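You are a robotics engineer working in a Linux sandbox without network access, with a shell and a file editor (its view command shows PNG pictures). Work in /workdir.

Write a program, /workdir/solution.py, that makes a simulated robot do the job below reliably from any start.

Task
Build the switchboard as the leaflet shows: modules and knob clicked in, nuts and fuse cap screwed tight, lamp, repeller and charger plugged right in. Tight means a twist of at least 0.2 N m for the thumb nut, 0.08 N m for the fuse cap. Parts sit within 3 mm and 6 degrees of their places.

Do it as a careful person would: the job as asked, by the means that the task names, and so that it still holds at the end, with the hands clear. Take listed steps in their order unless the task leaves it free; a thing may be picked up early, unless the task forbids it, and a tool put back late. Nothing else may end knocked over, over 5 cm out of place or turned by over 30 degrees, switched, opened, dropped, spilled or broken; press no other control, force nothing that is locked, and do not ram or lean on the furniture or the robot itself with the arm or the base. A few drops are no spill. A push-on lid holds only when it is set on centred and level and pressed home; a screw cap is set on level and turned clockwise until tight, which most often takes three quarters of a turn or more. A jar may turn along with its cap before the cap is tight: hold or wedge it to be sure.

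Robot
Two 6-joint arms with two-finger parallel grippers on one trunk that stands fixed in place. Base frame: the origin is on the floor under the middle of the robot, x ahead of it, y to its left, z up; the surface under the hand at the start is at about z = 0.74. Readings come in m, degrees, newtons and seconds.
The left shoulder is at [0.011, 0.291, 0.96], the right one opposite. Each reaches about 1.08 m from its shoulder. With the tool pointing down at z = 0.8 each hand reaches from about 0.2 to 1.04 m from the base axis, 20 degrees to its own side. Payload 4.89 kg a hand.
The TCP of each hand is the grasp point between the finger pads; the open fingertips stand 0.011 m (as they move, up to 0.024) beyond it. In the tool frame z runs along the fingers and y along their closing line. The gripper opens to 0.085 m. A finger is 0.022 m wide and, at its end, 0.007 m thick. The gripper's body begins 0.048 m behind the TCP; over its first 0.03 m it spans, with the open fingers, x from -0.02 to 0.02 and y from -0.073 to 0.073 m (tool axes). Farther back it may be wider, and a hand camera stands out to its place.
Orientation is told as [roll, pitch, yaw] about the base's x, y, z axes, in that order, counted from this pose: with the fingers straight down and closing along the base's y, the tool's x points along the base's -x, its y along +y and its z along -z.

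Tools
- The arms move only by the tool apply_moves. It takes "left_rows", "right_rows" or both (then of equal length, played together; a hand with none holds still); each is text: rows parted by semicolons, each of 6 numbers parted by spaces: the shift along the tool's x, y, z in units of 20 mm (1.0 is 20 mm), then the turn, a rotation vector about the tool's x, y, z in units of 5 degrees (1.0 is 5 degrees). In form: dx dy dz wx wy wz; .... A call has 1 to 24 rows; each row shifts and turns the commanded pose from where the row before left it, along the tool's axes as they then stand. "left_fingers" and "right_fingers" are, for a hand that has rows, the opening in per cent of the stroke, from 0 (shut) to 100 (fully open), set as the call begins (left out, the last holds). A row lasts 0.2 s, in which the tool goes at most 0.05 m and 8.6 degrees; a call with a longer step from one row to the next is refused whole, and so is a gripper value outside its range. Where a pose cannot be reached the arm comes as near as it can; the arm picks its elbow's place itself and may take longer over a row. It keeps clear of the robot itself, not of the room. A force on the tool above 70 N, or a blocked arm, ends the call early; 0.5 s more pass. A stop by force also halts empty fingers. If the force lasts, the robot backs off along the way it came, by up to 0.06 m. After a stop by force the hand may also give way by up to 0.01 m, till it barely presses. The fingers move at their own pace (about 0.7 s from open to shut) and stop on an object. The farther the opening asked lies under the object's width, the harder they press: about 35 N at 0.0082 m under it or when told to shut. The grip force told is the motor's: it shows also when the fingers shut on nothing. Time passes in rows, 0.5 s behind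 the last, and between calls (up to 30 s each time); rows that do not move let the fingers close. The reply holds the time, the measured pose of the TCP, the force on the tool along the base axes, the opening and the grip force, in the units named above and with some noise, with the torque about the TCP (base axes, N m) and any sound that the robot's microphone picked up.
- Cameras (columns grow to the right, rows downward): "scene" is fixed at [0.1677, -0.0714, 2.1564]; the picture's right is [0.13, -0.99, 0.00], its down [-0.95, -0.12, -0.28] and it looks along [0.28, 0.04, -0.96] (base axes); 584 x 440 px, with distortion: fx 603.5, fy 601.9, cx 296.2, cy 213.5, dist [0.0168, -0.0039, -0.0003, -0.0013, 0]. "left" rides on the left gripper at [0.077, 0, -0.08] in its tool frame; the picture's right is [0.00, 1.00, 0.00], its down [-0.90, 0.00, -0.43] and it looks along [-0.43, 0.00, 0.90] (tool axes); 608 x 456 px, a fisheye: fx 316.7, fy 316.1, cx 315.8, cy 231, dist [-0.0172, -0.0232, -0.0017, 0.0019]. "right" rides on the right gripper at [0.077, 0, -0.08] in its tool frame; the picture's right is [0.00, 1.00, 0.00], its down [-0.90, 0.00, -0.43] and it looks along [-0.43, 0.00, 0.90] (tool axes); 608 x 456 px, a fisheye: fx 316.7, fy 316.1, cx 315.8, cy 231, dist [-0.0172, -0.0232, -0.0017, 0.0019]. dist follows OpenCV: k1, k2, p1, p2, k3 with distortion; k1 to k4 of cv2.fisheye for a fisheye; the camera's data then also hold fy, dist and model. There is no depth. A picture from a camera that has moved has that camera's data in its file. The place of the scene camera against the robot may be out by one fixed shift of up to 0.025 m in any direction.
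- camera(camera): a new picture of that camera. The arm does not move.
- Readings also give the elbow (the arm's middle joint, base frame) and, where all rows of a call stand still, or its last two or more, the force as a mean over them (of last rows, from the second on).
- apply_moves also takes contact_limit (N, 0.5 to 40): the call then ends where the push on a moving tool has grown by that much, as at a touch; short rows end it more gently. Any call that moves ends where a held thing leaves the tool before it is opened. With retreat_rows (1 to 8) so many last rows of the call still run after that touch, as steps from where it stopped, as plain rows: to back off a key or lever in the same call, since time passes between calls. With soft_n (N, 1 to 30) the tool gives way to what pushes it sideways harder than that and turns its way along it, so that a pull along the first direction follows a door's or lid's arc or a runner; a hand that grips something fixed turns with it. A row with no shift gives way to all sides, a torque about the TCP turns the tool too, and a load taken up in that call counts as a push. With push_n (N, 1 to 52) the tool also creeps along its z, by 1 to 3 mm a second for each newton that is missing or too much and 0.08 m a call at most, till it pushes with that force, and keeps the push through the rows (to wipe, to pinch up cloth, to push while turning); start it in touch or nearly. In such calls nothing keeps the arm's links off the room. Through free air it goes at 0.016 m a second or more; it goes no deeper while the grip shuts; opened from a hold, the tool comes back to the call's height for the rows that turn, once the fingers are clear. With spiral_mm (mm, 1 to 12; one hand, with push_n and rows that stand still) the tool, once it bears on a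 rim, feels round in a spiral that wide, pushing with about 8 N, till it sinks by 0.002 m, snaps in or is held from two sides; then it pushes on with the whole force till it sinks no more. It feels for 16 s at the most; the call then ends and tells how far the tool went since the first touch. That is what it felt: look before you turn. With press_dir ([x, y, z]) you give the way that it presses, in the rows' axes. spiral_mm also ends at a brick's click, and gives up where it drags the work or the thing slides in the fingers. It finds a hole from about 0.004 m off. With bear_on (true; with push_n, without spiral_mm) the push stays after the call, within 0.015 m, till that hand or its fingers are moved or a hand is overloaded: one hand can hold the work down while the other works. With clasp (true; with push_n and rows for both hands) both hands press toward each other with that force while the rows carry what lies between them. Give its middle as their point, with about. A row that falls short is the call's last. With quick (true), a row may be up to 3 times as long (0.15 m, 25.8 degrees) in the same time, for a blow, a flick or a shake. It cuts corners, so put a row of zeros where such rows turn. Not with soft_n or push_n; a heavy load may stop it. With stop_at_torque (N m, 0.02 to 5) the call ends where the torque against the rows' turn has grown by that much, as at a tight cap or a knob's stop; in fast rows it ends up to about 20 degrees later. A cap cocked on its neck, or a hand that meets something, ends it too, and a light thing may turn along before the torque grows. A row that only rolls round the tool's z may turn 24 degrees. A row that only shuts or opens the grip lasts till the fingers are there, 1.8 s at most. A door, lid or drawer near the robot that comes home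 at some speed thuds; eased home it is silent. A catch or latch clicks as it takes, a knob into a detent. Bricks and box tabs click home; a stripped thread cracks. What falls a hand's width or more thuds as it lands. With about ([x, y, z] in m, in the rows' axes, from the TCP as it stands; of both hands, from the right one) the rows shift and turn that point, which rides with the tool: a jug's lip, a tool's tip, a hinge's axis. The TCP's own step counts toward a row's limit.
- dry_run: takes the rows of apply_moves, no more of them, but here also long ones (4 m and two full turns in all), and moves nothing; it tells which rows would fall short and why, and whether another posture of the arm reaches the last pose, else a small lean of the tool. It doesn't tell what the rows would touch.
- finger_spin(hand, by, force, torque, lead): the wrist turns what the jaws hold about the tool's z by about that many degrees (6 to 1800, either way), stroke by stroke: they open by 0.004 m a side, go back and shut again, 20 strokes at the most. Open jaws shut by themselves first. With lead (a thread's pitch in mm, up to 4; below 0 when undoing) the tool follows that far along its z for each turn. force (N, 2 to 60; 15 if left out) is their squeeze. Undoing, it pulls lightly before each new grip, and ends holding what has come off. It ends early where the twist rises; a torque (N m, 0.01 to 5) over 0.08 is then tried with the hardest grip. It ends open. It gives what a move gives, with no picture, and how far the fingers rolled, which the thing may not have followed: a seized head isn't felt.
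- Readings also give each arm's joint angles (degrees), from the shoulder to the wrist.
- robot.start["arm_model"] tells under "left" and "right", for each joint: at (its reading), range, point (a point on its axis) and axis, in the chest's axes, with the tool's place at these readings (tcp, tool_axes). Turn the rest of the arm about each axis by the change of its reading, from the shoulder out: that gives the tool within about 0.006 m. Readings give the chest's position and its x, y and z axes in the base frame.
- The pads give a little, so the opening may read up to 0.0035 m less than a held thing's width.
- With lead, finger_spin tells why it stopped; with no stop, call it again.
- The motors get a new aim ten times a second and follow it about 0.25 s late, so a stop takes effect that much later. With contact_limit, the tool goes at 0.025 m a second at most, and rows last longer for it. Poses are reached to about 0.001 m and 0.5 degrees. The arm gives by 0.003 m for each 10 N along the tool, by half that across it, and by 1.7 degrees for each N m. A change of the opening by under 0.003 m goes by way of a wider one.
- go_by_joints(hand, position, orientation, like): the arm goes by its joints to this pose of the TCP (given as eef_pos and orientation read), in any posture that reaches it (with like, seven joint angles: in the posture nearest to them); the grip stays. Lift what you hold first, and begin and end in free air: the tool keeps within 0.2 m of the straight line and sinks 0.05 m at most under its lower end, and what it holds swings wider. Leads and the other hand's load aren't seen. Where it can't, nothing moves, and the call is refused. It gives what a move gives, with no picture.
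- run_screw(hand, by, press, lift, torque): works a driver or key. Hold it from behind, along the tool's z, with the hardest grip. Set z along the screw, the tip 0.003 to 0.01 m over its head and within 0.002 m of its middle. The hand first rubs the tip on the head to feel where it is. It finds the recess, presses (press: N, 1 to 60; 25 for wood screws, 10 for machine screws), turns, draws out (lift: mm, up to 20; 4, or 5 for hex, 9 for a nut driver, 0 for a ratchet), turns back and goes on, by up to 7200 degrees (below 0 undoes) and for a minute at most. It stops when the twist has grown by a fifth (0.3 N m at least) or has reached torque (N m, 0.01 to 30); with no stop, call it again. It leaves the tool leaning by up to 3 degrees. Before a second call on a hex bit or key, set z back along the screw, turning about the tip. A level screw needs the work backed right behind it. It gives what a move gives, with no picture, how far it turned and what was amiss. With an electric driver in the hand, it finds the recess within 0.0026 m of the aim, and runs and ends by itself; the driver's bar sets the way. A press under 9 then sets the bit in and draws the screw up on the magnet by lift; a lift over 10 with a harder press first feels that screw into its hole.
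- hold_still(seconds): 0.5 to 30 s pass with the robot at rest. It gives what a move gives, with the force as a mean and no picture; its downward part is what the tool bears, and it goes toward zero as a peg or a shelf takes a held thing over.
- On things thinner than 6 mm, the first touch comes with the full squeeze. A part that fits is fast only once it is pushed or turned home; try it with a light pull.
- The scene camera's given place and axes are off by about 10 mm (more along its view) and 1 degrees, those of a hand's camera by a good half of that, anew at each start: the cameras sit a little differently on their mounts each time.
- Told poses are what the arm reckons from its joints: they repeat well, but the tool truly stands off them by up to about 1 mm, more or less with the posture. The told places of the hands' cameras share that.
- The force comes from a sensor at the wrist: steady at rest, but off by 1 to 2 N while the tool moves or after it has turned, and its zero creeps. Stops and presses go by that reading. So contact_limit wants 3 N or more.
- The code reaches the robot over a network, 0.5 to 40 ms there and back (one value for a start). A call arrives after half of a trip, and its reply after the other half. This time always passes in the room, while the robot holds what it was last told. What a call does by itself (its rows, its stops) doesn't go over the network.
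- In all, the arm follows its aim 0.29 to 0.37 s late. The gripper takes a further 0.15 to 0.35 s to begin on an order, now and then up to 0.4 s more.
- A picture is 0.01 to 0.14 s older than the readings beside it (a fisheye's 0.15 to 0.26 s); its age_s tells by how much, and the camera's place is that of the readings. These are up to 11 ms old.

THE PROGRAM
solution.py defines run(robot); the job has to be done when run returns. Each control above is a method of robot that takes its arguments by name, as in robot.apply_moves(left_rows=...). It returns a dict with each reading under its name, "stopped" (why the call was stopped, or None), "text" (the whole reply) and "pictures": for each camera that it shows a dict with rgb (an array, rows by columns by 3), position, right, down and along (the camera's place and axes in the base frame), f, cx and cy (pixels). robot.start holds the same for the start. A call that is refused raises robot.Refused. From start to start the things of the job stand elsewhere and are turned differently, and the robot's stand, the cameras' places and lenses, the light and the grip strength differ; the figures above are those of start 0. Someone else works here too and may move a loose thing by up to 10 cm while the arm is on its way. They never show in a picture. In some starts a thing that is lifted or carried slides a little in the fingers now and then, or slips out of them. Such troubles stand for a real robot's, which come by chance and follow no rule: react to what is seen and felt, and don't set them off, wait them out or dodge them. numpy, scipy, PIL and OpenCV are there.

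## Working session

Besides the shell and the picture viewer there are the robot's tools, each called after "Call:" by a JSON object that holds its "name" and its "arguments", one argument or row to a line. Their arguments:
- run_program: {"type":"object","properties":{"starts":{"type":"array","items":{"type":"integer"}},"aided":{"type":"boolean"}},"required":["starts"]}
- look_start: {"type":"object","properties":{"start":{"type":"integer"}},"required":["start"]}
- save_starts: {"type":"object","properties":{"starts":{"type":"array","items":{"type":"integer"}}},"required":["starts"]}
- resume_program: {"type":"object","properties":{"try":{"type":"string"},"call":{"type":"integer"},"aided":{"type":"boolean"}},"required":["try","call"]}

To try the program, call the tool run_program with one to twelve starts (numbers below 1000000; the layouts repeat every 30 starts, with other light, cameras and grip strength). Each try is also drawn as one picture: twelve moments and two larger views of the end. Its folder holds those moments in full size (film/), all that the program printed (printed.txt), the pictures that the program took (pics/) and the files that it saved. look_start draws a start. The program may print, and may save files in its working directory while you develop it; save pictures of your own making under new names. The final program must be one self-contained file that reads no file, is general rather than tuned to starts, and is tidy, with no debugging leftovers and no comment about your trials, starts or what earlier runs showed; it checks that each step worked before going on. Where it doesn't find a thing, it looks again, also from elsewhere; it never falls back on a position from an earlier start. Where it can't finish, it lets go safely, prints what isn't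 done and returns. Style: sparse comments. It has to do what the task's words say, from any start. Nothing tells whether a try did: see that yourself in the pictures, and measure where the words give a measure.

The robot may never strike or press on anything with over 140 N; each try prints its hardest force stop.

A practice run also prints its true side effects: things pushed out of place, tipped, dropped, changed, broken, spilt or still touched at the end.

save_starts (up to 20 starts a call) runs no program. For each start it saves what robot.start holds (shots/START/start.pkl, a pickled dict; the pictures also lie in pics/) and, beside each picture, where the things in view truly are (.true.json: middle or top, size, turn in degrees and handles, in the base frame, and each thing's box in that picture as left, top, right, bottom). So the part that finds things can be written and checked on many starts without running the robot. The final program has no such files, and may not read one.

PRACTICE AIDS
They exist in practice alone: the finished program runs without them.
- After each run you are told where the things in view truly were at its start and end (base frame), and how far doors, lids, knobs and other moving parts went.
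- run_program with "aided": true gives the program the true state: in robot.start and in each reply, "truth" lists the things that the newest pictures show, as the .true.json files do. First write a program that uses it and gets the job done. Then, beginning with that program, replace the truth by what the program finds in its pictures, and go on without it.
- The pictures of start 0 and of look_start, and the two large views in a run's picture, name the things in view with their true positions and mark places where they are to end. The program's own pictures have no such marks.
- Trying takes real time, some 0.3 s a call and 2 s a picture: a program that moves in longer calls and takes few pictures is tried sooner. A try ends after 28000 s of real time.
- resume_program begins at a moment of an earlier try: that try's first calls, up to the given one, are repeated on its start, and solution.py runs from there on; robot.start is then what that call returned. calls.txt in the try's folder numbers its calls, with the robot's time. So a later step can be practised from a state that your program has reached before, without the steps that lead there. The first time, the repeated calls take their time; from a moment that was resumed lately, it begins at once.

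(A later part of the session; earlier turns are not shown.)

```bash
cd /workdir && cat src/e_plan.py src/f_look.py
```

```text
# ---------------------------------------------------------------- room to move

@functools.cache
def hand_balls(width, slack):
    """Balls (x, y, z, radius) that fill the hand as it opens from width by slack a side, with some to spare."""
    balls = []
    for opening in {width, min(width + 2 * slack, STROKE), min(width + 3.4 * slack, STROKE)}:
        for i, solid in enumerate(gripper(opening).solids[:None if opening == width else 10]):
            pitch, radius = (3.5, 0.4) if i in (0, 1, 2, 6) else (7, 2.5) if i < 11 else (11, 5)
            points = np.r_[Shape([solid]).skin(pitch * MM)[0], solid.corners]
            points[:, 0] *= 1 + 0.5 * slack * MM / np.abs(points[:, 0]).max()
            balls.append(np.c_[points, np.full(len(points), radius * MM)])
    return np.concatenate(balls)


def moved(T, balls):
    return np.c_[apply(T, balls[:, :3]), balls[:, 3]]


def lean_cost(T):
    return (np.degrees(np.arccos(np.clip(-T[..., 2, 2], -1, 1))) / 55) ** 2 + (T[..., 2, 1] / 0.4) ** 2


def roll_cost(posture):
    return (posture[0] / 250) ** 2


LYING = [turn(axis, side * 90) for axis in (EY, EX) for side in SIDES]
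Plan = collections.namedtuple('Plan', 'cost grasp slack place leaving_slack')


class Grasp:
    """A tool pose in a thing's own frame, with the fingertips depth mm beyond the origin of T."""

    def __init__(self, T, depth, width, cost):
        self.width, self.cost = width, cost
        self.pose = T @ shift(z=(depth - finger_tip(width)) * MM)


@functools.cache
def grasps(kind, to_fit):
    """The ways to take a thing; to_fit leaves those that also do for fitting it."""
    if kind is GRID:
        return [Grasp(tool_at((x * MM, y * MM, 0), yaw + half), 1, width, cost) for half in (0, 180)
                for x, y, yaw, width, cost in ((0, 27, 90, 50, 0.0), (39, 0, 0, 27, 0.3), (48, 0, 0, 27, 0.4))]
    if kind is COVER:
        return [Grasp(tool_at(12.5 * MM * EZ, yaw), 0, 8, 0) for yaw in (0, 180)]
    size_x, size_y, z0, z1, tips = kind.block
    found = [Grasp(tool_at(tips * MM * EZ, yaw), 0, size_x if yaw % 180 else size_y, 0)
             for yaw in range(0, 360, 90 if kind.period else 15)]
    if to_fit and kind in (NUT, CAP):
        return found
    most = 180 if not to_fit else 60 if kind in (FUSE, *PLUGS) else 20
    middle = shift(z=(z0 + z1) / 2 * MM)
    for yaw in range(0, 360, 90 if kind.period else 30):
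        length, width = (size_y, size_x) if yaw % 180 else (size_x, size_y)
        found += pinches(middle @ turn(EZ, yaw), length * bool(kind.period), width, z1 - z0,
                         most if kind.period or yaw % 180 == 0 else 20, to_fit)
    if not to_fit and kind in (KNOB, CAP, *PLUGS):
        length = round(np.ptp(kind.shape.corners[:, 2]) / MM)
        for side in SIDES:
            found += pinches(shift(*kind.shape.centre) @ turn(EX, 90 * side), 6, length, 6, 180, False, 0.8)
    return found


def pinches(middle, length, width, height, most, to_fit, cost=0.0):
    """Leaning grasps on two faces of this length and height. Those that sway only do for shifting a thing."""
    face = plane(np.linspace(-length, length, 9) / 2, np.linspace(-height, height, 9) / 2, 0).reshape(-1, 3)[:, [0, 2, 1]]
    offsets = (0, length / 4, -length / 4) if length > 30 and not to_fit else (0,)
    rises = (0, 8) if height > 20 else (0,)
    for lean, offset, rise in itertools.product(range(-most, min(most + 1, 180), 10), offsets, rises):
        on_pad = apply(inverse(tool_at((offset, 0, rise), 0, lean)), face)
        T = middle @ tool_at((offset * MM, 0, rise * MM), 0, lean)
        for depth in (10, 7, 4, 1.5, -1, -5)[:6 - to_fit]:
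            share = np.mean((np.abs(on_pad[:, 0]) < 11) & (on_pad[:, 2] < depth))
            if share > 0.13:
                total = cost + 0.3 / share + (abs(offset) + rise) / 20
                yield Grasp(T, depth, width, total)
                for sway in (-14, -7, 7, 14) if not (to_fit or offset or rise) and 1 < depth < 10 else ():
                    yield Grasp(T @ turn(EX, sway), depth, width + 2, total + 0.3 + abs(sway) / 20)


@functools.lru_cache(1)
def joined(parts):
    return Kind('box', CREAM, [Solid(apply(np.frombuffer(seat).reshape(4, 4), s.corners) / MM, s.colour, pitch=4, faint=s.faint)
                               for kind, seat in parts for s in kind.shape.solids], 360)


class Bench:
    """What is known to stand on the bench and round it."""

    def __init__(self):
        self.things = []
        self.low, self.high = np.array([0.2, -0.7]), np.array([1.1, 0.6])

    def but(self, *things):
        return [t for t in self.things if t not in things]

    def the(self, kind):
        return next((t for t in self.things if t.kind is kind), None)

    def loose(self):
        return [t for t in self.things if t.seat is None and t.kind not in (TRAY, LEAFLET)]

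    def assembly(self):
        """The box with all that is fitted, as one thing."""
        fitted = tuple((t.kind, t.seat.tobytes()) for t in self.things if t.seat is not None)
        return Thing(joined(fitted), self.the(BOX).pose)

    def move_box(self, T):
        for thing in self.things:
            if thing.seat is not None:
                thing.pose = T @ thing.seat

    def clearance(self, balls, things, enough=0.03):
        """How far balls keep off the bench, the things, and the walls behind its far and right edges."""
        points, radii = balls[:, :3], balls[:, 3]
        least = min(enough, (np.minimum.reduce([points[:, 2] - BENCH_Z, points[:, 1] - self.low[1] + 0.015,
                                                self.high[0] + 0.015 - points[:, 0]]) - radii).min())
        low, high = points.min(0), points.max(0)
        for thing in things:
            if least > 0 and norm(thing.centre.clip(low, high) - thing.centre) < thing.shape.radius + radii.max() + least:
                local = apply(inverse(thing.pose), points)
                near = (np.maximum(thing.shape.corners.min(0) - local, local - thing.shape.corners.max(0)).max(1)
                        < radii + least)
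                if near.any():
                    least = min(least, (thing.shape.distance(local[near]) - radii[near]).min())
        return least

    def strain(self, arm, T, balls, things, margin=0.0):
        """How awkward a tool pose is, or None where the arm can't take it."""
        posture = arm.posture(T)
        if not posture or abs(posture[0]) > 162:
            return None
        if any(self.clearance(b, things, margin + MM) <= margin for b in (posture[1], moved(T, balls))):
            return None
        return roll_cost(posture)

    def ways(self, arm, T, width, slacks, things):
        """The strain and the widest slack with which the hand gets down to a pose."""
        best = None
        for i, slack in reversed(list(enumerate(slacks))):
            balls = hand_balls(width, slack)
            strain = self.strain(arm, T, balls, things)
            if strain is None or any(self.strain(arm, up(T, z), balls, things) is None for z in (15, 40)):
                break
            best = strain + 0.25 * i ** 2, slack
        return best

    def best_place(self, arm, grasp, places, things):
        """The cost, the place and the slack with which a grasped thing is best let go."""
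        tools = [place @ grasp.pose for place in places]
        options = sorted((lean_cost(T) + roll_cost(posture), i) for i, T in enumerate(tools)
                         if T[2, 2] < 0 and (posture := arm.posture(T)))
        best = (np.inf, None, None)
        for cost, i in options:
            if cost + 0.01 < best[0] and (way := self.ways(arm, tools[i], grasp.width, (3, 1.6), things)):
                best = min(best, (lean_cost(tools[i]) + way[0], places[i], way[1]), key=lambda b: b[0])
        return best

    def plans(self, arm, thing, starts, places, to_fit):
        """For each pose that a thing may start from, the best way to one of the places, or None."""
        others, choices = self.but(thing), grasps(thing.kind, to_fit)
        leaving = functools.cache(lambda grasp: self.best_place(arm, grasp, places, others))
        poses = np.array([g.pose for g in choices])
        least = [g.cost for g in choices] + lean_cost(np.array(places)[:, None] @ poses).min(0)
        for start in starts:
            best, costs = Plan(6.0, *[None] * 4), least + lean_cost(start @ poses)
            for i in np.argsort(costs):
                grasp, T = choices[i], start @ poses[i]
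                if costs[i] + 0.05 < best.cost and (way := self.ways(arm, T, grasp.width, (6, 4, 2.5, 1.5), others)):
                    cost, place, slack = leaving(grasp)
                    cost += grasp.cost + lean_cost(T) + way[0]
                    if cost < best.cost:
                        best = Plan(cost, grasp, way[1], place, slack)
            yield best if best.grasp else None

    def plan(self, arm, thing, places, to_fit):
        return next(self.plans(arm, thing, [thing.pose], places, to_fit)) if places else None

    def stops(self, arm, thing, rests):
        """Poses in which a thing can be set down on the freest flat spot before an arm."""
        others = self.but(thing)
        handy = np.array([arm.base[0] + 0.55, 0.8 * arm.base[1], BENCH_Z])
        spots = on_ground(others, handy + plane(*[np.arange(-0.22, 0.23, 0.01)] * 2, 0).reshape(-1, 3))
        room = np.minimum(np.abs(beyond_tray(others, spots)) * 2, (spots[:, 1] - self.low[1]) / 2.5)
        for other in others:
            local = apply(inverse(other.pose), spots + 0.01 * EZ)
            for solid in other.shape.solids[other.kind is TRAY:]:
                room = np.minimum(room, solid.distance(local) * (0.6 if other.kind in (BOX, LEAFLET) else 1))
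        spot = spots[(room.clip(0, 0.08) - 0.08 * norm(spots - handy)).argmax()]
        poses = [turn(EZ, yaw) @ rest @ shift(*-thing.shape.centre) for rest in rests for yaw in range(0, 360, 30)]
        return [shift(*spot - EZ * Thing(thing.kind, T).foot) @ T for T in poses]

    def detour(self, arm, thing, places):
        """A way to set a thing down so that it is easier to bring to one of the places."""
        lying = self.stops(arm, thing, LYING if thing.kind.period else LYING[:2])
        if thing.kind in (FUSE, *PLUGS):
            costs = np.array([p.cost if p else np.inf for p in self.plans(arm, thing, lying, places, True)])
            good = [T for T, cost in zip(lying, costs) if cost < costs.min() + 0.6]
        else:
            good = self.stops(arm, thing, [np.eye(4)])
        return self.plan(arm, thing, good, False) or self.plan(arm, thing, lying, False)

    def refuge(self, arm):
        """A place and a slack for setting down what an arm holds, as it lies in the fingers."""
        thing, grasp = arm.held, Grasp(inverse(arm.hold), finger_tip(round(arm.width)), round(arm.width), 0)
        choices = [] if thing.kind.large else [LYING] if thing.kind in PLUGS else [[np.eye(4)], LYING]
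        for rests in choices:
            _, place, slack = self.best_place(arm, grasp, self.stops(arm, thing, rests), self.but(thing))
            if slack:
                return place, slack
        return arm.taken_from, 3

    def route(self, arm, goal, opening):
        """Up, across and down, as low as is clear."""
        balls = hand_balls(round(max(arm.width, opening)), 0)
        if arm.held:
            skin = apply(arm.hold, arm.held.kind.skin[::3])
            balls = np.r_[balls, np.c_[skin, np.full(len(skin), 2 * MM)]]
        things = self.but(arm.held)
        middle = tool_at((arm.base[0] + 0.5, arm.base[1] * 0.7, BENCH_Z))
        for stops, height in itertools.product(([], [middle]), BENCH_Z + np.arange(0.09, 0.3, 0.03)):
            high = [arm.drawn_in(shift(z=max(0, height - moved(T, balls)[:, 2].min())) @ T)
                    for T in (arm.aim, *stops, goal)]
            across = [arm.drawn_in(T) for a, b in zip(high, high[1:]) for T in arm.sweep(a, b, 0.03 if arm.held else 0.04)]
            if all((p := arm.posture(T)) and self.clearance(p[1], things) > 0
                   and self.clearance(moved(T, balls), things) > 0.01 for T in across):
                return arm.line(arm.aim, high[0], 0.025) + across + arm.line(high[-1], goal, 0.025)
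        raise Trouble('no clear way for the arm')


# ---------------------------------------------------------------- looking round

class Lookout:
    """Takes the hand cameras round and keeps the knowledge of the bench up to date."""

    def __init__(self, robot):
        self.robot, self.bench = robot, Bench()
        self.left, self.right = Arm(robot, 'left'), Arm(robot, 'right')
        self.doubts, self.false_fuses, self.box_in_doubt = [], [], False

    def go(self, arm, goal, opening=None):
        if not arm.send(self.bench.route(arm, goal, opening or 0) + [goal] * 2, opening):
            raise Trouble(arm.reply['stopped'])
        arm.aim = arm.tool.copy()
        if gap(arm.tool, goal)[0] > 6 * MM:
            raise Trouble('the arm fell short')

    def look_from(self, arm, T):
        self.go(arm, T, STROKE)
        return arm.look()

    def park(self, arm):
        self.go(arm, tool_at((0.4, 0.5 if arm is self.left else -0.34, 1.05)))

    def viewpoint(self, arm, point, yaws, distance):
        balls = hand_balls(round(STROKE), 0)
        for extra, yaw, dip in itertools.product((0, 0.02, 0.05, 0.09), yaws, (60, 48, 75, 38)):
            T = camera_on(point, distance + extra, yaw, dip)
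            if (moved(T, balls)[:, 2].min() > BENCH_Z + 0.085
                    and self.bench.strain(arm, T, balls, self.bench.things, 0.012) is not None):
                return T, yaw
        raise Trouble('no place to look from')

    def viewpoints(self, arm, point, distance):
        ahead = heading(point - arm.base)
        first, yaw = self.viewpoint(arm, point, ahead + np.array([45, 0, 90, -30, -60]), distance)
        second, _ = self.viewpoint(arm, point, yaw + np.array([-90, -70, -120, 90, -45, 45]), distance)
        return first, second

    def look_at(self, arm, point, distance):
        return [self.look_from(arm, T) for T in self.viewpoints(arm, point, distance)]

    def scan(self, arm, stations):
        views = [self.look_from(arm, camera_at((x, y, BENCH_Z + height), 0, dip)) for x, y, height, dip in stations]
        find_fingers(views)
        arm.white = bench_colour(views)
        return views

    def calibrate(self, arm, views):
        """Finds how the camera sits on the hand, from the box seen from three sides."""
        case = self.bench.the(BOX)
        ahead = heading(case.centre - arm.base)
        for yaws in ((-90, -60, -30), (0, -15, 15), (90, 60, 30)):
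            views = [self.look_from(arm, self.viewpoint(arm, case.centre, ahead + np.array(yaws), 0.23)[0])] + views
        for reaches in ((12, 8, 5, 3), (3, 3)):
            case.pose, _ = fit(case.shape, on_bench(case.pose), views, (3, 3, 0.3, 0.1, 0.1, 2), reaches, mount=True)
            find_fingers(views)
            tell_from_twin(case, views, [])
        case.pose = on_bench(case.pose)

    def survey(self):
        bench, left, right = self.bench, self.left, self.right
        for step, height in ((0, 0.35), (0.08, 0.42), (-0.05, 0.3)):
            wide = self.scan(left, [(x + step, y - step, height, 78) for x, y in
                                    ((0.62, 0), (0.62, 0.32), (0.4, 0.32), (0.4, 0))])
            bench.things = [find_leaflet(wide, [])]
            bench.things += find([BOX], wide, bench.things, bench.low, bench.high)
            if bench.the(BOX):
                break
        else:
            raise Trouble('the box is not to be found')
        self.calibrate(left, wide)
        self.park(left)
        near = self.scan(right, [(x, y, 0.29, 76 if x < 0.7 else 68) for x, y in
                                 ((0.36, -0.4), (0.55, -0.4), (0.74, -0.4), (0.74, -0.2), (0.55, -0.2), (0.36, -0.2))])
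        bench.low, bench.high = bench_ends(wide + near, bench.low, bench.high)
        self.calibrate(right, near)
        self.park(right)
        for kinds, views in (([COVER, GRID], wide), ([TRAY], near), ([s.kind for s in STEPS if not s.kind.large], near)):
            bench.things += find(kinds, views, bench.things, bench.low, bench.high)

    def review(self, arm, point):
        """Looks round a point: strikes out what is gone from there and looks for what is missing."""
        bench, large = self.bench, arm is self.left
        views = self.look_at(arm, np.r_[point[:2], BENCH_Z], 0.36 if large else 0.29)
        for thing in bench.loose():
            seen = best_views(views, thing.centre, 2)
            if thing.kind.large == large and len(seen) == 2 and norm((thing.centre - point)[:2]) < 0.15:
                if judge(thing, seen, bench.but(thing))[1] < 0.15:
                    bench.things.remove(thing)
        missing = collections.Counter(s.kind for s in STEPS if s.kind.large == large)
        low, high = np.maximum(bench.low, point[:2] - 0.2), np.minimum(bench.high, point[:2] + 0.2)
        for floor in (0, 0.062) if norm((bench.the(BOX).centre - point)[:2]) < 0.2 else (0,):
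            wanted = missing - collections.Counter(t.kind for t in bench.things)
            bench.things += find(wanted.elements(), views, bench.things + self.false_fuses, low, high, floor)

    def study(self, arm, thing):
        """Looks closely at a thing from two sides. Gives the views, or None if it isn't there."""
        views = self.look_at(arm, thing.centre, 0.24 if thing.kind.large else 0.19)
        others, spot = self.bench.but(thing), thing.centre
        rivals = [refine(thing, views, others)]
        if not thing.kind.large and thing.kind is not FUSE:
            masks = {view: unexplained(view, others) for view in views}
            rivals += guesses([thing.kind], views, masks, others, spot, 0.015, thing.foot - BENCH_Z)
        best = max(filter(plausible, rivals), key=lambda t: t.merit, default=None)
        if not best:
            self.bench.things.remove(thing)
            self.false_fuses += [thing] * (thing.kind is FUSE)
            self.doubts.append(spot)
            return None
        thing.pose = best.pose
        if thing.kind in (KNOB, CAP) and 50 < thing.tilt < 130:
            for end in heading(thing.pose[:3, 2]) + np.array([0, 180]):
                with contextlib.suppress(Trouble):
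                    views.append(self.look_from(arm, self.viewpoint(arm, thing.centre, (end, end - 35, end + 35), 0.19)[0]))
        tell_from_twin(thing, views, others)
        thing.square_up()
        return views

    def locate(self, arm, kind):
        """A loose thing of a kind, and close views of it."""
        side = np.sign(arm.base[1])
        places = [self.bench.the(BOX).centre, *plane((0.6, 0.4, 0.8), side * np.array([0.25, 0.45, 0.05, -0.15]),
                                                     BENCH_Z).transpose(1, 0, 2).reshape(-1, 3)]
        for _ in range(30):
            thing = next((t for t in self.bench.loose() if t.kind is kind), None)
            if self.doubts or (places and not thing):
                with contextlib.suppress(Trouble):
                    self.review(arm, (self.doubts or places).pop(0))
            elif thing and (views := self.study(arm, thing)):
                return thing, views
        raise Trouble(f'the {kind.name} is not to be found')

    def sight_box(self, views, held=None):
        """Takes up the slight shifts of the box."""
        whole = self.bench.assembly()
        T, support = fit(whole.shape, whole.pose, views, (3, 3, 1, 0.01, 0.01, 1), (12, 8, 5, 3), [held] * bool(held))
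        self.box_in_doubt = support < 0.35
        if self.box_in_doubt:
            raise Trouble('the box is not where it was')
        self.bench.move_box(T)

    def find_box(self, arm):
        bench, whole = self.bench, self.bench.assembly()
        views = self.look_at(arm, whole.centre, 0.38)
        others = [t for t in bench.things if t.seat is None]
        for found in find([whole.kind], views, others, whole.centre[:2] - 0.2, whole.centre[:2] + 0.2):
            bench.move_box(on_bench(found.pose))
        self.sight_box(self.look_at(arm, bench.the(BOX).centre, 0.26))
```

```bash
cd /workdir && cat src/g_job.py dev/harness.py dev/e0.py dev/build.py dev/lg.sh dev/pv.py
```

```text
# ---------------------------------------------------------------- the job

TIGHTEN = {NUT: (0.32, 0.25), CAP: (0.18, 0.12)}  # N m: the twist to ask for, and the least that will do
THREAD = 7
TOUCH, FEEL, HOME = 4, 8, 24  # N


class Job(Lookout):
    def __init__(self, robot):
        super().__init__(robot)
        self.done = {}

    def grip(self, arm, thing, plan, views):
        grasp, before = plan.grasp, thing.pose
        self.go(arm, up(before @ grasp.pose, 35), grasp.width + 2 * plan.slack)
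        view, others = arm.look(), self.bench.but(thing)
        last = refine(copy.copy(thing), [view], others, (8, 5, 3), (3, 3, 0.5, 1, 1, 5))
        if last.support + last.likeness < 0.8 or norm(last.centre - thing.centre) > 4 * MM:
            raise Trouble(f'the {thing.kind.name} has moved')
        refine(thing, views + [view] * 2, others, (5, 3))
        thing.square_up()
        if gap(before, thing.pose)[1] > 8:
            thing.pose = shift(*thing.centre - apply(before, thing.shape.centre)) @ before
        T = thing.pose @ grasp.pose
        arm.settle(up(T, 28))
        arm.move(T, contact_limit=6)
        if gap(arm.tool, T)[0] > 3 * MM:
            raise Trouble('something is in the way of the fingers')
        arm.fingers(0)
        if abs(arm.width - grasp.width) > 4:
            raise Trouble(f'the fingers missed the {thing.kind.name}')
        off = inverse(arm.tool) @ T
        arm.held, arm.hold = thing, pose(rotation(rotvec(off) * EY), off[:3, 3] * (1, 0, 1)) @ inverse(grasp.pose)
        arm.taken_from = thing.pose
        arm.lift(30)

    def let_go(self, arm, slack):
        arm.held = None
        arm.rest()
        arm.fingers(arm.width + 2 * slack)
        arm.lift(60)

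    def set_down(self, arm, place, slack):
        thing = arm.held
        self.go(arm, up(place, 15) @ inverse(arm.hold))
        arm.move(up(arm.aim, -22), 0.003, contact_limit=3.5)
        thing.pose = arm.tool @ arm.hold
        self.let_go(arm, slack)

    def check_hold(self, arm, view):
        """Measures how the part lies in the fingers."""
        thing, start = arm.held, arm.tool @ arm.hold
        firm = fit(thing.shape, start, [view], (0.5, 0.3, 0.1, 0.05, 0.1, 0.1), (8, 5, 3), axes=arm.tool)
        slid = fit(thing.shape, start, [view], (5, 0.3, 5, 0.05, 8, 0.1), (24, 14, 8, 5, 3), axes=arm.tool)
        thing.pose, support = slid if slid[1] > firm[1] + 0.1 else firm
        arm.hold = inverse(arm.tool) @ thing.pose
        if support < 0.3:
            raise Trouble(f'the {thing.kind.name} lies askew in the fingers')

    def take_aim(self, arm, step, seat):
        """Holds the part over its seat and looks at both. Gives the pose where it belongs."""
        bench, host = self.bench, self.bench.the(step.host)
        self.go(arm, up(bench.the(BOX).pose @ seat, step.entry + 12) @ inverse(arm.hold))
        view = arm.look()
        self.check_hold(arm, view)
        self.sight_box([view], arm.held)
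        local = inverse(host.seat) @ seat
        mouth = host.shape.near(up(local, step.entry)[:3, 3], step.kind.shape.radius + 0.02)
        return fit(mouth, host.pose, [view], (0.5, 0.5, 0.05, 0.01, 0.01, 0.1), (4, 3), bench.but(host))[0] @ local

    def insert(self, arm, step, place):
        """Lowers the part, feels it into its seat and pushes it home. Tells whether it got there."""
        def height():
            return (arm.tool @ arm.hold - place)[2, 3] / MM

        rest = THREAD if step.kind in TIGHTEN else 2.5
        arm.settle(up(place, step.entry + 3) @ inverse(arm.hold))
        arm.clicked = False
        arm.move(up(arm.aim, -step.entry - 6), 0.003, contact_limit=TOUCH)
        if height() > 2.5 and not arm.clicked:
            arm.press(FEEL, spiral_mm=4)
        if height() > step.entry - 2:
            return False
        if step.kind.large or step.kind in TIGHTEN:
            arm.press(FEEL)
        elif step.kind is not FUSE:
            for force in (HOME, HOME + 8):
                arm.press(force)
                if arm.clicked or height() < 1:
                    break
        return height() < rest

    def tighten(self, arm, kind):
        arm.press(5, turn_by=min(120, 165 - arm.roll))
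        arm.rest()
        arm.held = None
        asked, least = TIGHTEN[kind]
        for _ in range(5):
            reply = arm.read(self.robot.finger_spin(hand=arm.name, by=900, force=15, torque=asked, lead=1.6))
            if reply['stopped']:
                slipped = re.search(r'about ([\d.]+) N m', reply['stopped'])
                return 'torque asked' in reply['stopped'] or bool(slipped) and float(slipped[1]) >= least
        return False

    def sits(self, thing, views):
        """Whether the views show a thing in its seat."""
        self.sight_box(views)
        seen = refine(copy.copy(thing), views, self.bench.but(thing), (8, 5, 3), (1, 1, 1, 1, 1, 1))
        return seen.support > 0.3 and norm(seen.centre - thing.centre) < 3 * MM and seen.tilt < 5

    def fit_in(self, arm, step, seat):
        thing = arm.held
        for _ in range(3):
            place = self.take_aim(arm, step, seat)
            way = self.bench.ways(arm, up(place, 1) @ inverse(arm.hold), round(arm.width), (3, 1.6), self.bench.but(thing))
            if not way:
                raise Trouble(f'the {thing.kind.name} has slid too far in the fingers')
            if self.insert(arm, step, place):
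                break
        else:
            raise Trouble(f'the {thing.kind.name} does not go in')
        thing.seat = inverse(self.bench.the(BOX).pose) @ place
        thing.pose = place
        tight = step.kind not in TIGHTEN or self.tighten(arm, step.kind)
        self.let_go(arm, way[1] if arm.held else 0)
        self.sits(thing, [arm.look()])
        if not tight:
            raise Trouble('not tight')
        self.done[step] = thing

    def attempt(self, arm, step):
        bench = self.bench
        if self.box_in_doubt:
            self.find_box(arm)
        thing, views = self.locate(arm, step.kind)
        places = step.kind.alike(bench.the(BOX).pose @ seat_of(step))
        if plan := bench.plan(arm, thing, places, True):
            self.grip(arm, thing, plan, views)
            self.fit_in(arm, step, inverse(bench.the(BOX).pose) @ plan.place)
        elif plan := not step.kind.large and bench.detour(arm, thing, places):
            self.grip(arm, thing, plan, views)
            self.set_down(arm, plan.place, plan.leaving_slack)
        else:
            bench.things.append(bench.things.pop(bench.things.index(thing)))
            raise Trouble(f'the {step.kind.name} cannot be taken')

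    def recover(self, arm):
        """Gets the hand clear, and sets down what it still holds."""
        with contextlib.suppress(Trouble):
            if arm.held:
                arm.lift(30)
                self.set_down(arm, *self.bench.refuge(arm))
                return
        if arm.held:
            with contextlib.suppress(Trouble):
                arm.move(up(arm.tool, -150), 0.004, contact_limit=TOUCH)
                arm.held.pose = arm.tool @ arm.hold
        if arm.lost:
            self.bench.things.remove(arm.lost)
            self.doubts.append(arm.tool[:3, 3])
            arm.lost = None
        self.let_go(arm, 3)

    def build(self):
        self.survey()
        for arm, steps in itertools.groupby(STEPS, lambda s: self.left if s.kind.large else self.right):
            for step in steps:
                trouble = None
                for _ in range(10):
                    if step in self.done:
                        break
                    try:
                        self.attempt(arm, step)
                    except (Trouble, self.robot.Refused) as error:
                        trouble = error
                        self.recover(arm)
                else:
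                    raise Trouble(trouble or f'the {step.kind.name} cannot be brought upright')
            self.park(arm)


def run(robot):
    job = Job(robot)
    try:
        job.build()
    except (Trouble, robot.Refused) as trouble:
        print(f'Stopped: {trouble}')
        for arm in (job.left, job.right):
            with contextlib.suppress(Trouble, robot.Refused):
                job.park(arm)
    left_over = [step.kind.name for step in STEPS if step not in job.done]
    print('Not fitted: ' + ', '.join(left_over) if left_over else 'The switchboard is built.')
import pickle as _pk, time as _time, base64 as _b64, traceback as _tb
np.set_printoptions(precision=2,suppress=True,linewidth=170)
STATE=None
#STATE
KN={k.name:k for k in list(globals().values()) if isinstance(k,Kind)}
PICS=[];CHK={};LOGF=open('log.txt','w')
def six(T):return np.r_[T[:3,3]*1e3,Rotation.from_matrix(T[:3,:3]).as_euler('xyz',degrees=True)]
class Spy:
    place=None
    def __init__(s,r):
        s.r=r;s.n=STATE['n'] if STATE else 0;s.start=STATE['start'] if STATE else r.start;s.truth=None;s.loud=False;s.Refused=r.Refused
    def __getattr__(s,name):
        def f(**k):
            o=getattr(s.r,name)(**k);s.n+=1
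            if o.get('truth'):s.truth=o['truth']
            h=k.get('hand') or ('left' if 'left_rows' in k else 'right')
            if name!='camera':
                extra=[l for l in o['text'].split('\n') if l.strip() and not l.startswith(('clock','left','right','chest','stops so'))]
                line=f"{s.n} t{o['clock']:.0f} {h[0]} {name if name!='apply_moves' else ''} { {a:(b.count(';')+1 if 'rows' in a else np.round(b,2).tolist()) for a,b in k.items() if a!='hand'} } p{np.array(o[h+'_eef_pos'])*1e3} o{o[h+'_orientation']} F{o[h+'_force']} M{o[h+'_torque']} w{o[h+'_grip_width']*1e3:.1f} g{o[h+'_finger_force']} {extra or ''}"
            else:line=f'{s.n} camera {k} pic {len(PICS)}'
            print(line,file=LOGF,flush=True)
            if s.loud:print(line)
            return o
        return f
_look=Arm.look
def _l(arm):
    v=_look(arm);p=dict(v.picture);p.update(arm=arm.name,width=arm.width,call=arm.robot.n,mount=arm.mount,white=arm.white,truth=arm.robot.truth,
      things=[(t.kind.name,arm.tool@arm.hold if t is arm.held else t.pose.copy()) for t in JOB.bench.things],held=JOB.bench.things.index(arm.held) if arm.held else None);v.number=len(PICS);PICS.append(p);return v
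Arm.look=_l
def checkpoint(name):
    j=JOB;st={k:v for k,v in j.robot.start.items() if k not in('truth',)};st['pictures']={c:{k:v for k,v in p.items() if k!='rgb'} for c,p in st['pictures'].items()}
    CHK[name]=dict(n=j.robot.n,start=st,things=[(t.kind.name,{k:copy.deepcopy(v) for k,v in vars(t).items() if k not in('kind','shape')}) for t in j.bench.things],lim=(j.bench.low,j.bench.high),done={STEPS.index(s):j.bench.things.index(t) for s,t in j.done.items()},
        arms={a.name:({k:copy.deepcopy(v) for k,v in vars(a).items() if k not in('robot','held','reply','lost')},j.bench.things.index(a.held) if a.held else None) for a in(j.left,j.right)})
    print('CHK',name,j.robot.n,file=LOGF,flush=True)
def begin(robot):
    global JOB,SPY
    SPY=Spy(robot);JOB=j=Job(SPY)
    if STATE:
        for n,d in STATE['things']:t=Thing(KN[n],d['pose']);vars(t).update(d);j.bench.things.append(t)
        j.bench.low,j.bench.high=STATE['lim'];j.done={STEPS[s]:j.bench.things[t] for s,t in STATE['done'].items()}
        for a in(j.left,j.right):d,h=STATE['arms'][a.name];vars(a).update(d);a.held=None if h is None else j.bench.things[h]
    return j
def note(*a):print('#',*a,file=LOGF,flush=True)
def f1(v):return ' '.join('%.1f'%x for x in v)
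def wrapm(C,name,after=None,before=None):
    f=getattr(C,name)
    def g(*a,**k):
        if before:before(*a,**k)
        t0=_time.process_time();r=f(*a,**k)
        if after:after(r,*a,**k)
        if _time.process_time()-t0>20 and name in('plan','detour','review'):note('slow',name,round(_time.process_time()-t0))
        return r
    setattr(C,name,g)
import sys as _sys
_fit=fit
def fit(shape,start,views,*a,**k):
    T,s=_fit(shape,start,views,*a,**k);c=_sys._getframe(1).f_code.co_name
    if c in('check_hold','sight_box','take_aim','calibrate'):
        ax=k.get('axes');ax=start if ax is None else pose(ax[:3,:3],start[:3,3]);note(' fit',c,[v.number for v in views],f1(six(inverse(ax)@T@inverse(start)@ax)),'s%.2f'%s)
    return T,s
_refine=refine
def refine(t,views,*a,**k):
    P=t.pose;_refine(t,views,*a,**k);c=_sys._getframe(1).f_code.co_name
    if c in('study','grip','sits'):note(' refine',c,t.kind.name,[v.number for v in views],f1(six(inverse(P)@t.pose)),'s%.2f l%.2f'%(t.support,t.likeness))
    return t
EVENTS=[]
def event(s):EVENTS.append(f'{SPY.n}:{s}');note('EVENT',s)
def _plan(p,*a):note(' plan',p and ('cost %.2f lean %.0f w%s slack %s/%s'%(p.cost,angle(p.grasp.pose[:3,2],-EZ),p.grasp.width,p.slack,p.leaving_slack),f1(six(p.grasp.pose)),f1(six(p.place))))
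wrapm(Bench,'plan',_plan)
wrapm(Bench,'detour',lambda r,b,arm,t,p:event('detour '+t.kind.name+' FAILS'*(not r)))
wrapm(Job,'attempt',before=lambda j,arm,s:(note('STEP',STEPS.index(s),s.kind.name),checkpoint(f's{STEPS.index(s)}') if f's{STEPS.index(s)}' not in CHK else 0))
wrapm(Job,'recover',before=lambda j,arm:event('TROUBLE '+str(_sys.exc_info()[1])[:110]))
wrapm(Job,'insert',lambda r,j,arm,s,p:(note(' insert',r,'clicked'*arm.clicked,f1(six(inverse(p)@arm.tool@arm.hold))),r or event('no entry '+s.kind.name)),lambda j,arm,s,p:setattr(SPY,'place',(arm,p)))
wrapm(Job,'let_go',before=lambda *a:setattr(SPY,'place',None))
wrapm(Job,'sits',lambda r,j,t,*a:r or event('does not sit '+t.kind.name))
wrapm(Lookout,'review',lambda r,j,arm,p:event('review %s -> %d things'%(f1(p*1e3),len(j.bench.things))))
wrapm(Lookout,'study',lambda r,j,arm,t:note(' study',t.kind.name,f1(six(t.pose))) if r else event('gone '+t.kind.name))
wrapm(Lookout,'survey',lambda r,j:[note(t.kind.name,f1(six(t.pose))) for t in j.bench.things])
wrapm(Arm,'read',lambda r,arm,*a:SPY.place and arm is SPY.place[0] and note('   at',f1(six(inverse(SPY.place[1])@arm.tool@arm.hold))))
_run=run
def main(j):
    global Job
    if STATE:j.survey=lambda:None
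    J=Job;Job=lambda r:j
    try:_run(j.robot)
    finally:Job=J
def run(robot):
    t0=_time.time();j=begin(robot)
    try:main(j)
    except Exception:print(_tb.format_exc()[-1200:])
    checkpoint('end');print('calls',SPY.n,'pics',len(PICS),'real %.0f cpu %.0f'%(_time.time()-t0,_time.process_time()),'; '.join(EVENTS)[:700])
    _pk.dump(CHK,open('chk.pkl','wb'))
    for p in PICS:p['rgb']=cv2.imencode('.png',p['rgb'])[1]
    _pk.dump(PICS,open('pics.pkl','wb'))

"""build.py [exp.py [run_folder checkpoint]]"""
import glob,sys,pickle,base64
src=''.join(open(f).read() for f in sorted(glob.glob('/workdir/src/*.py')))
if len(sys.argv)>1:
    h=open('/workdir/dev/harness.py').read()
    if len(sys.argv)>2:
        c=pickle.load(open(f'/workdir/runs/{sys.argv[2]}/chk.pkl','rb'))[sys.argv[3]];print('resume at call',c['n'])
        h=h.replace('#STATE','STATE=_pk.loads(_b64.b64decode(%r))'%base64.b64encode(pickle.dumps(c)))
    src+='\n\n'+h+open(sys.argv[1]).read()
open('/workdir/solution.py','w').write(src)
#!/bin/bash
# lg.sh run from to  : log between two call numbers, compact
awk -v a=$2 -v b=$3 '/^[0-9]/{n=$1} n>=a&&n<=b' /workdir/runs/$1*/log.txt | sed -E "s/'//g; s/(left|right)_//g; s/, /,/g; s/stopped in row ([0-9]+) \((left|right) hand\): the force on the tool changed by as much[^\"]*/TOUCH\1/; s/; the commanded pose is now the measured one/;RESET/; s/press_dir: \[[^]]*\],//; s/camera \{[^}]*\}//; s/ +/ /g; s/ M\[[^]]*\]//; s/the (left|right) tool went since the first touch/went/" | cut -c1-${4:-260}
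"""pv.py run cols scale pic[:thing[:size]] ...  shows the program's pictures, with the outlines it believed"""
from lib import *
def pics(run):return pickle.load(open(glob.glob(f'/workdir/runs/{run}*/pics.pkl')[0] if '_' not in run else f'/workdir/runs/{run}/pics.pkl','rb'))
def pview(p):
    if p['rgb'].ndim<3:p=dict(p,rgb=cv2.imdecode(p['rgb'],1))
    a=FakeArm(p['arm'],p['mount']);a.white=p['white'];v=mkview(p,a);v.things=[Thing(KN[n],T) for n,T in p['things']];v.held=None if p['held'] is None else v.things[p['held']];v.call=p['call'];return v
def overlay(v,s=1,box=None,dots=True):
    x0,y0,x1,y1=box or (0,0,608,456);A=np.array([[s,0,-s*x0],[0,s,-s*y0]],float)
    im=gam(cv2.warpAffine(v.rgb[...,::-1].copy(),A,(int(s*(x1-x0)),int(s*(y1-y0))),flags=cv2.INTER_CUBIC))
    for t in v.things if dots else []:
        idx,_,_=t.shape.outline(apply(inverse(t.pose),v.eye));P=apply(t.pose,t.shape.edges[idx,:3])
        if not len(P):continue
        ok=first_depth([o for o in v.things if o is not t],v.eye,unit(P-v.eye))>norm(P-v.eye)-1.5e-3
        for p in v.project(P[ok]):cv2.circle(im,tuple(int(q) for q in np.round(16*(A@[*p,1]))),8,(255,0,255) if t is v.held else (0,255,255),-1,cv2.LINE_AA,4)
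    return im
if __name__=='__main__':
    P=pics(sys.argv[1]);ims=[];lab=[]
    for a in sys.argv[3:]:
        i=int(a.strip('zn'));v=pview(P[i]);ims.append(overlay(v,*((2.5,(195,170,438,352)) if 'z' in a else (1,None)),dots='n' not in a));lab.append(f'{i}@{v.call}')
    ims=[cv2.resize(i,(608,456)) for i in ims]
    mont(ims,int(sys.argv[2]),'view/a.png',1,lab)
```

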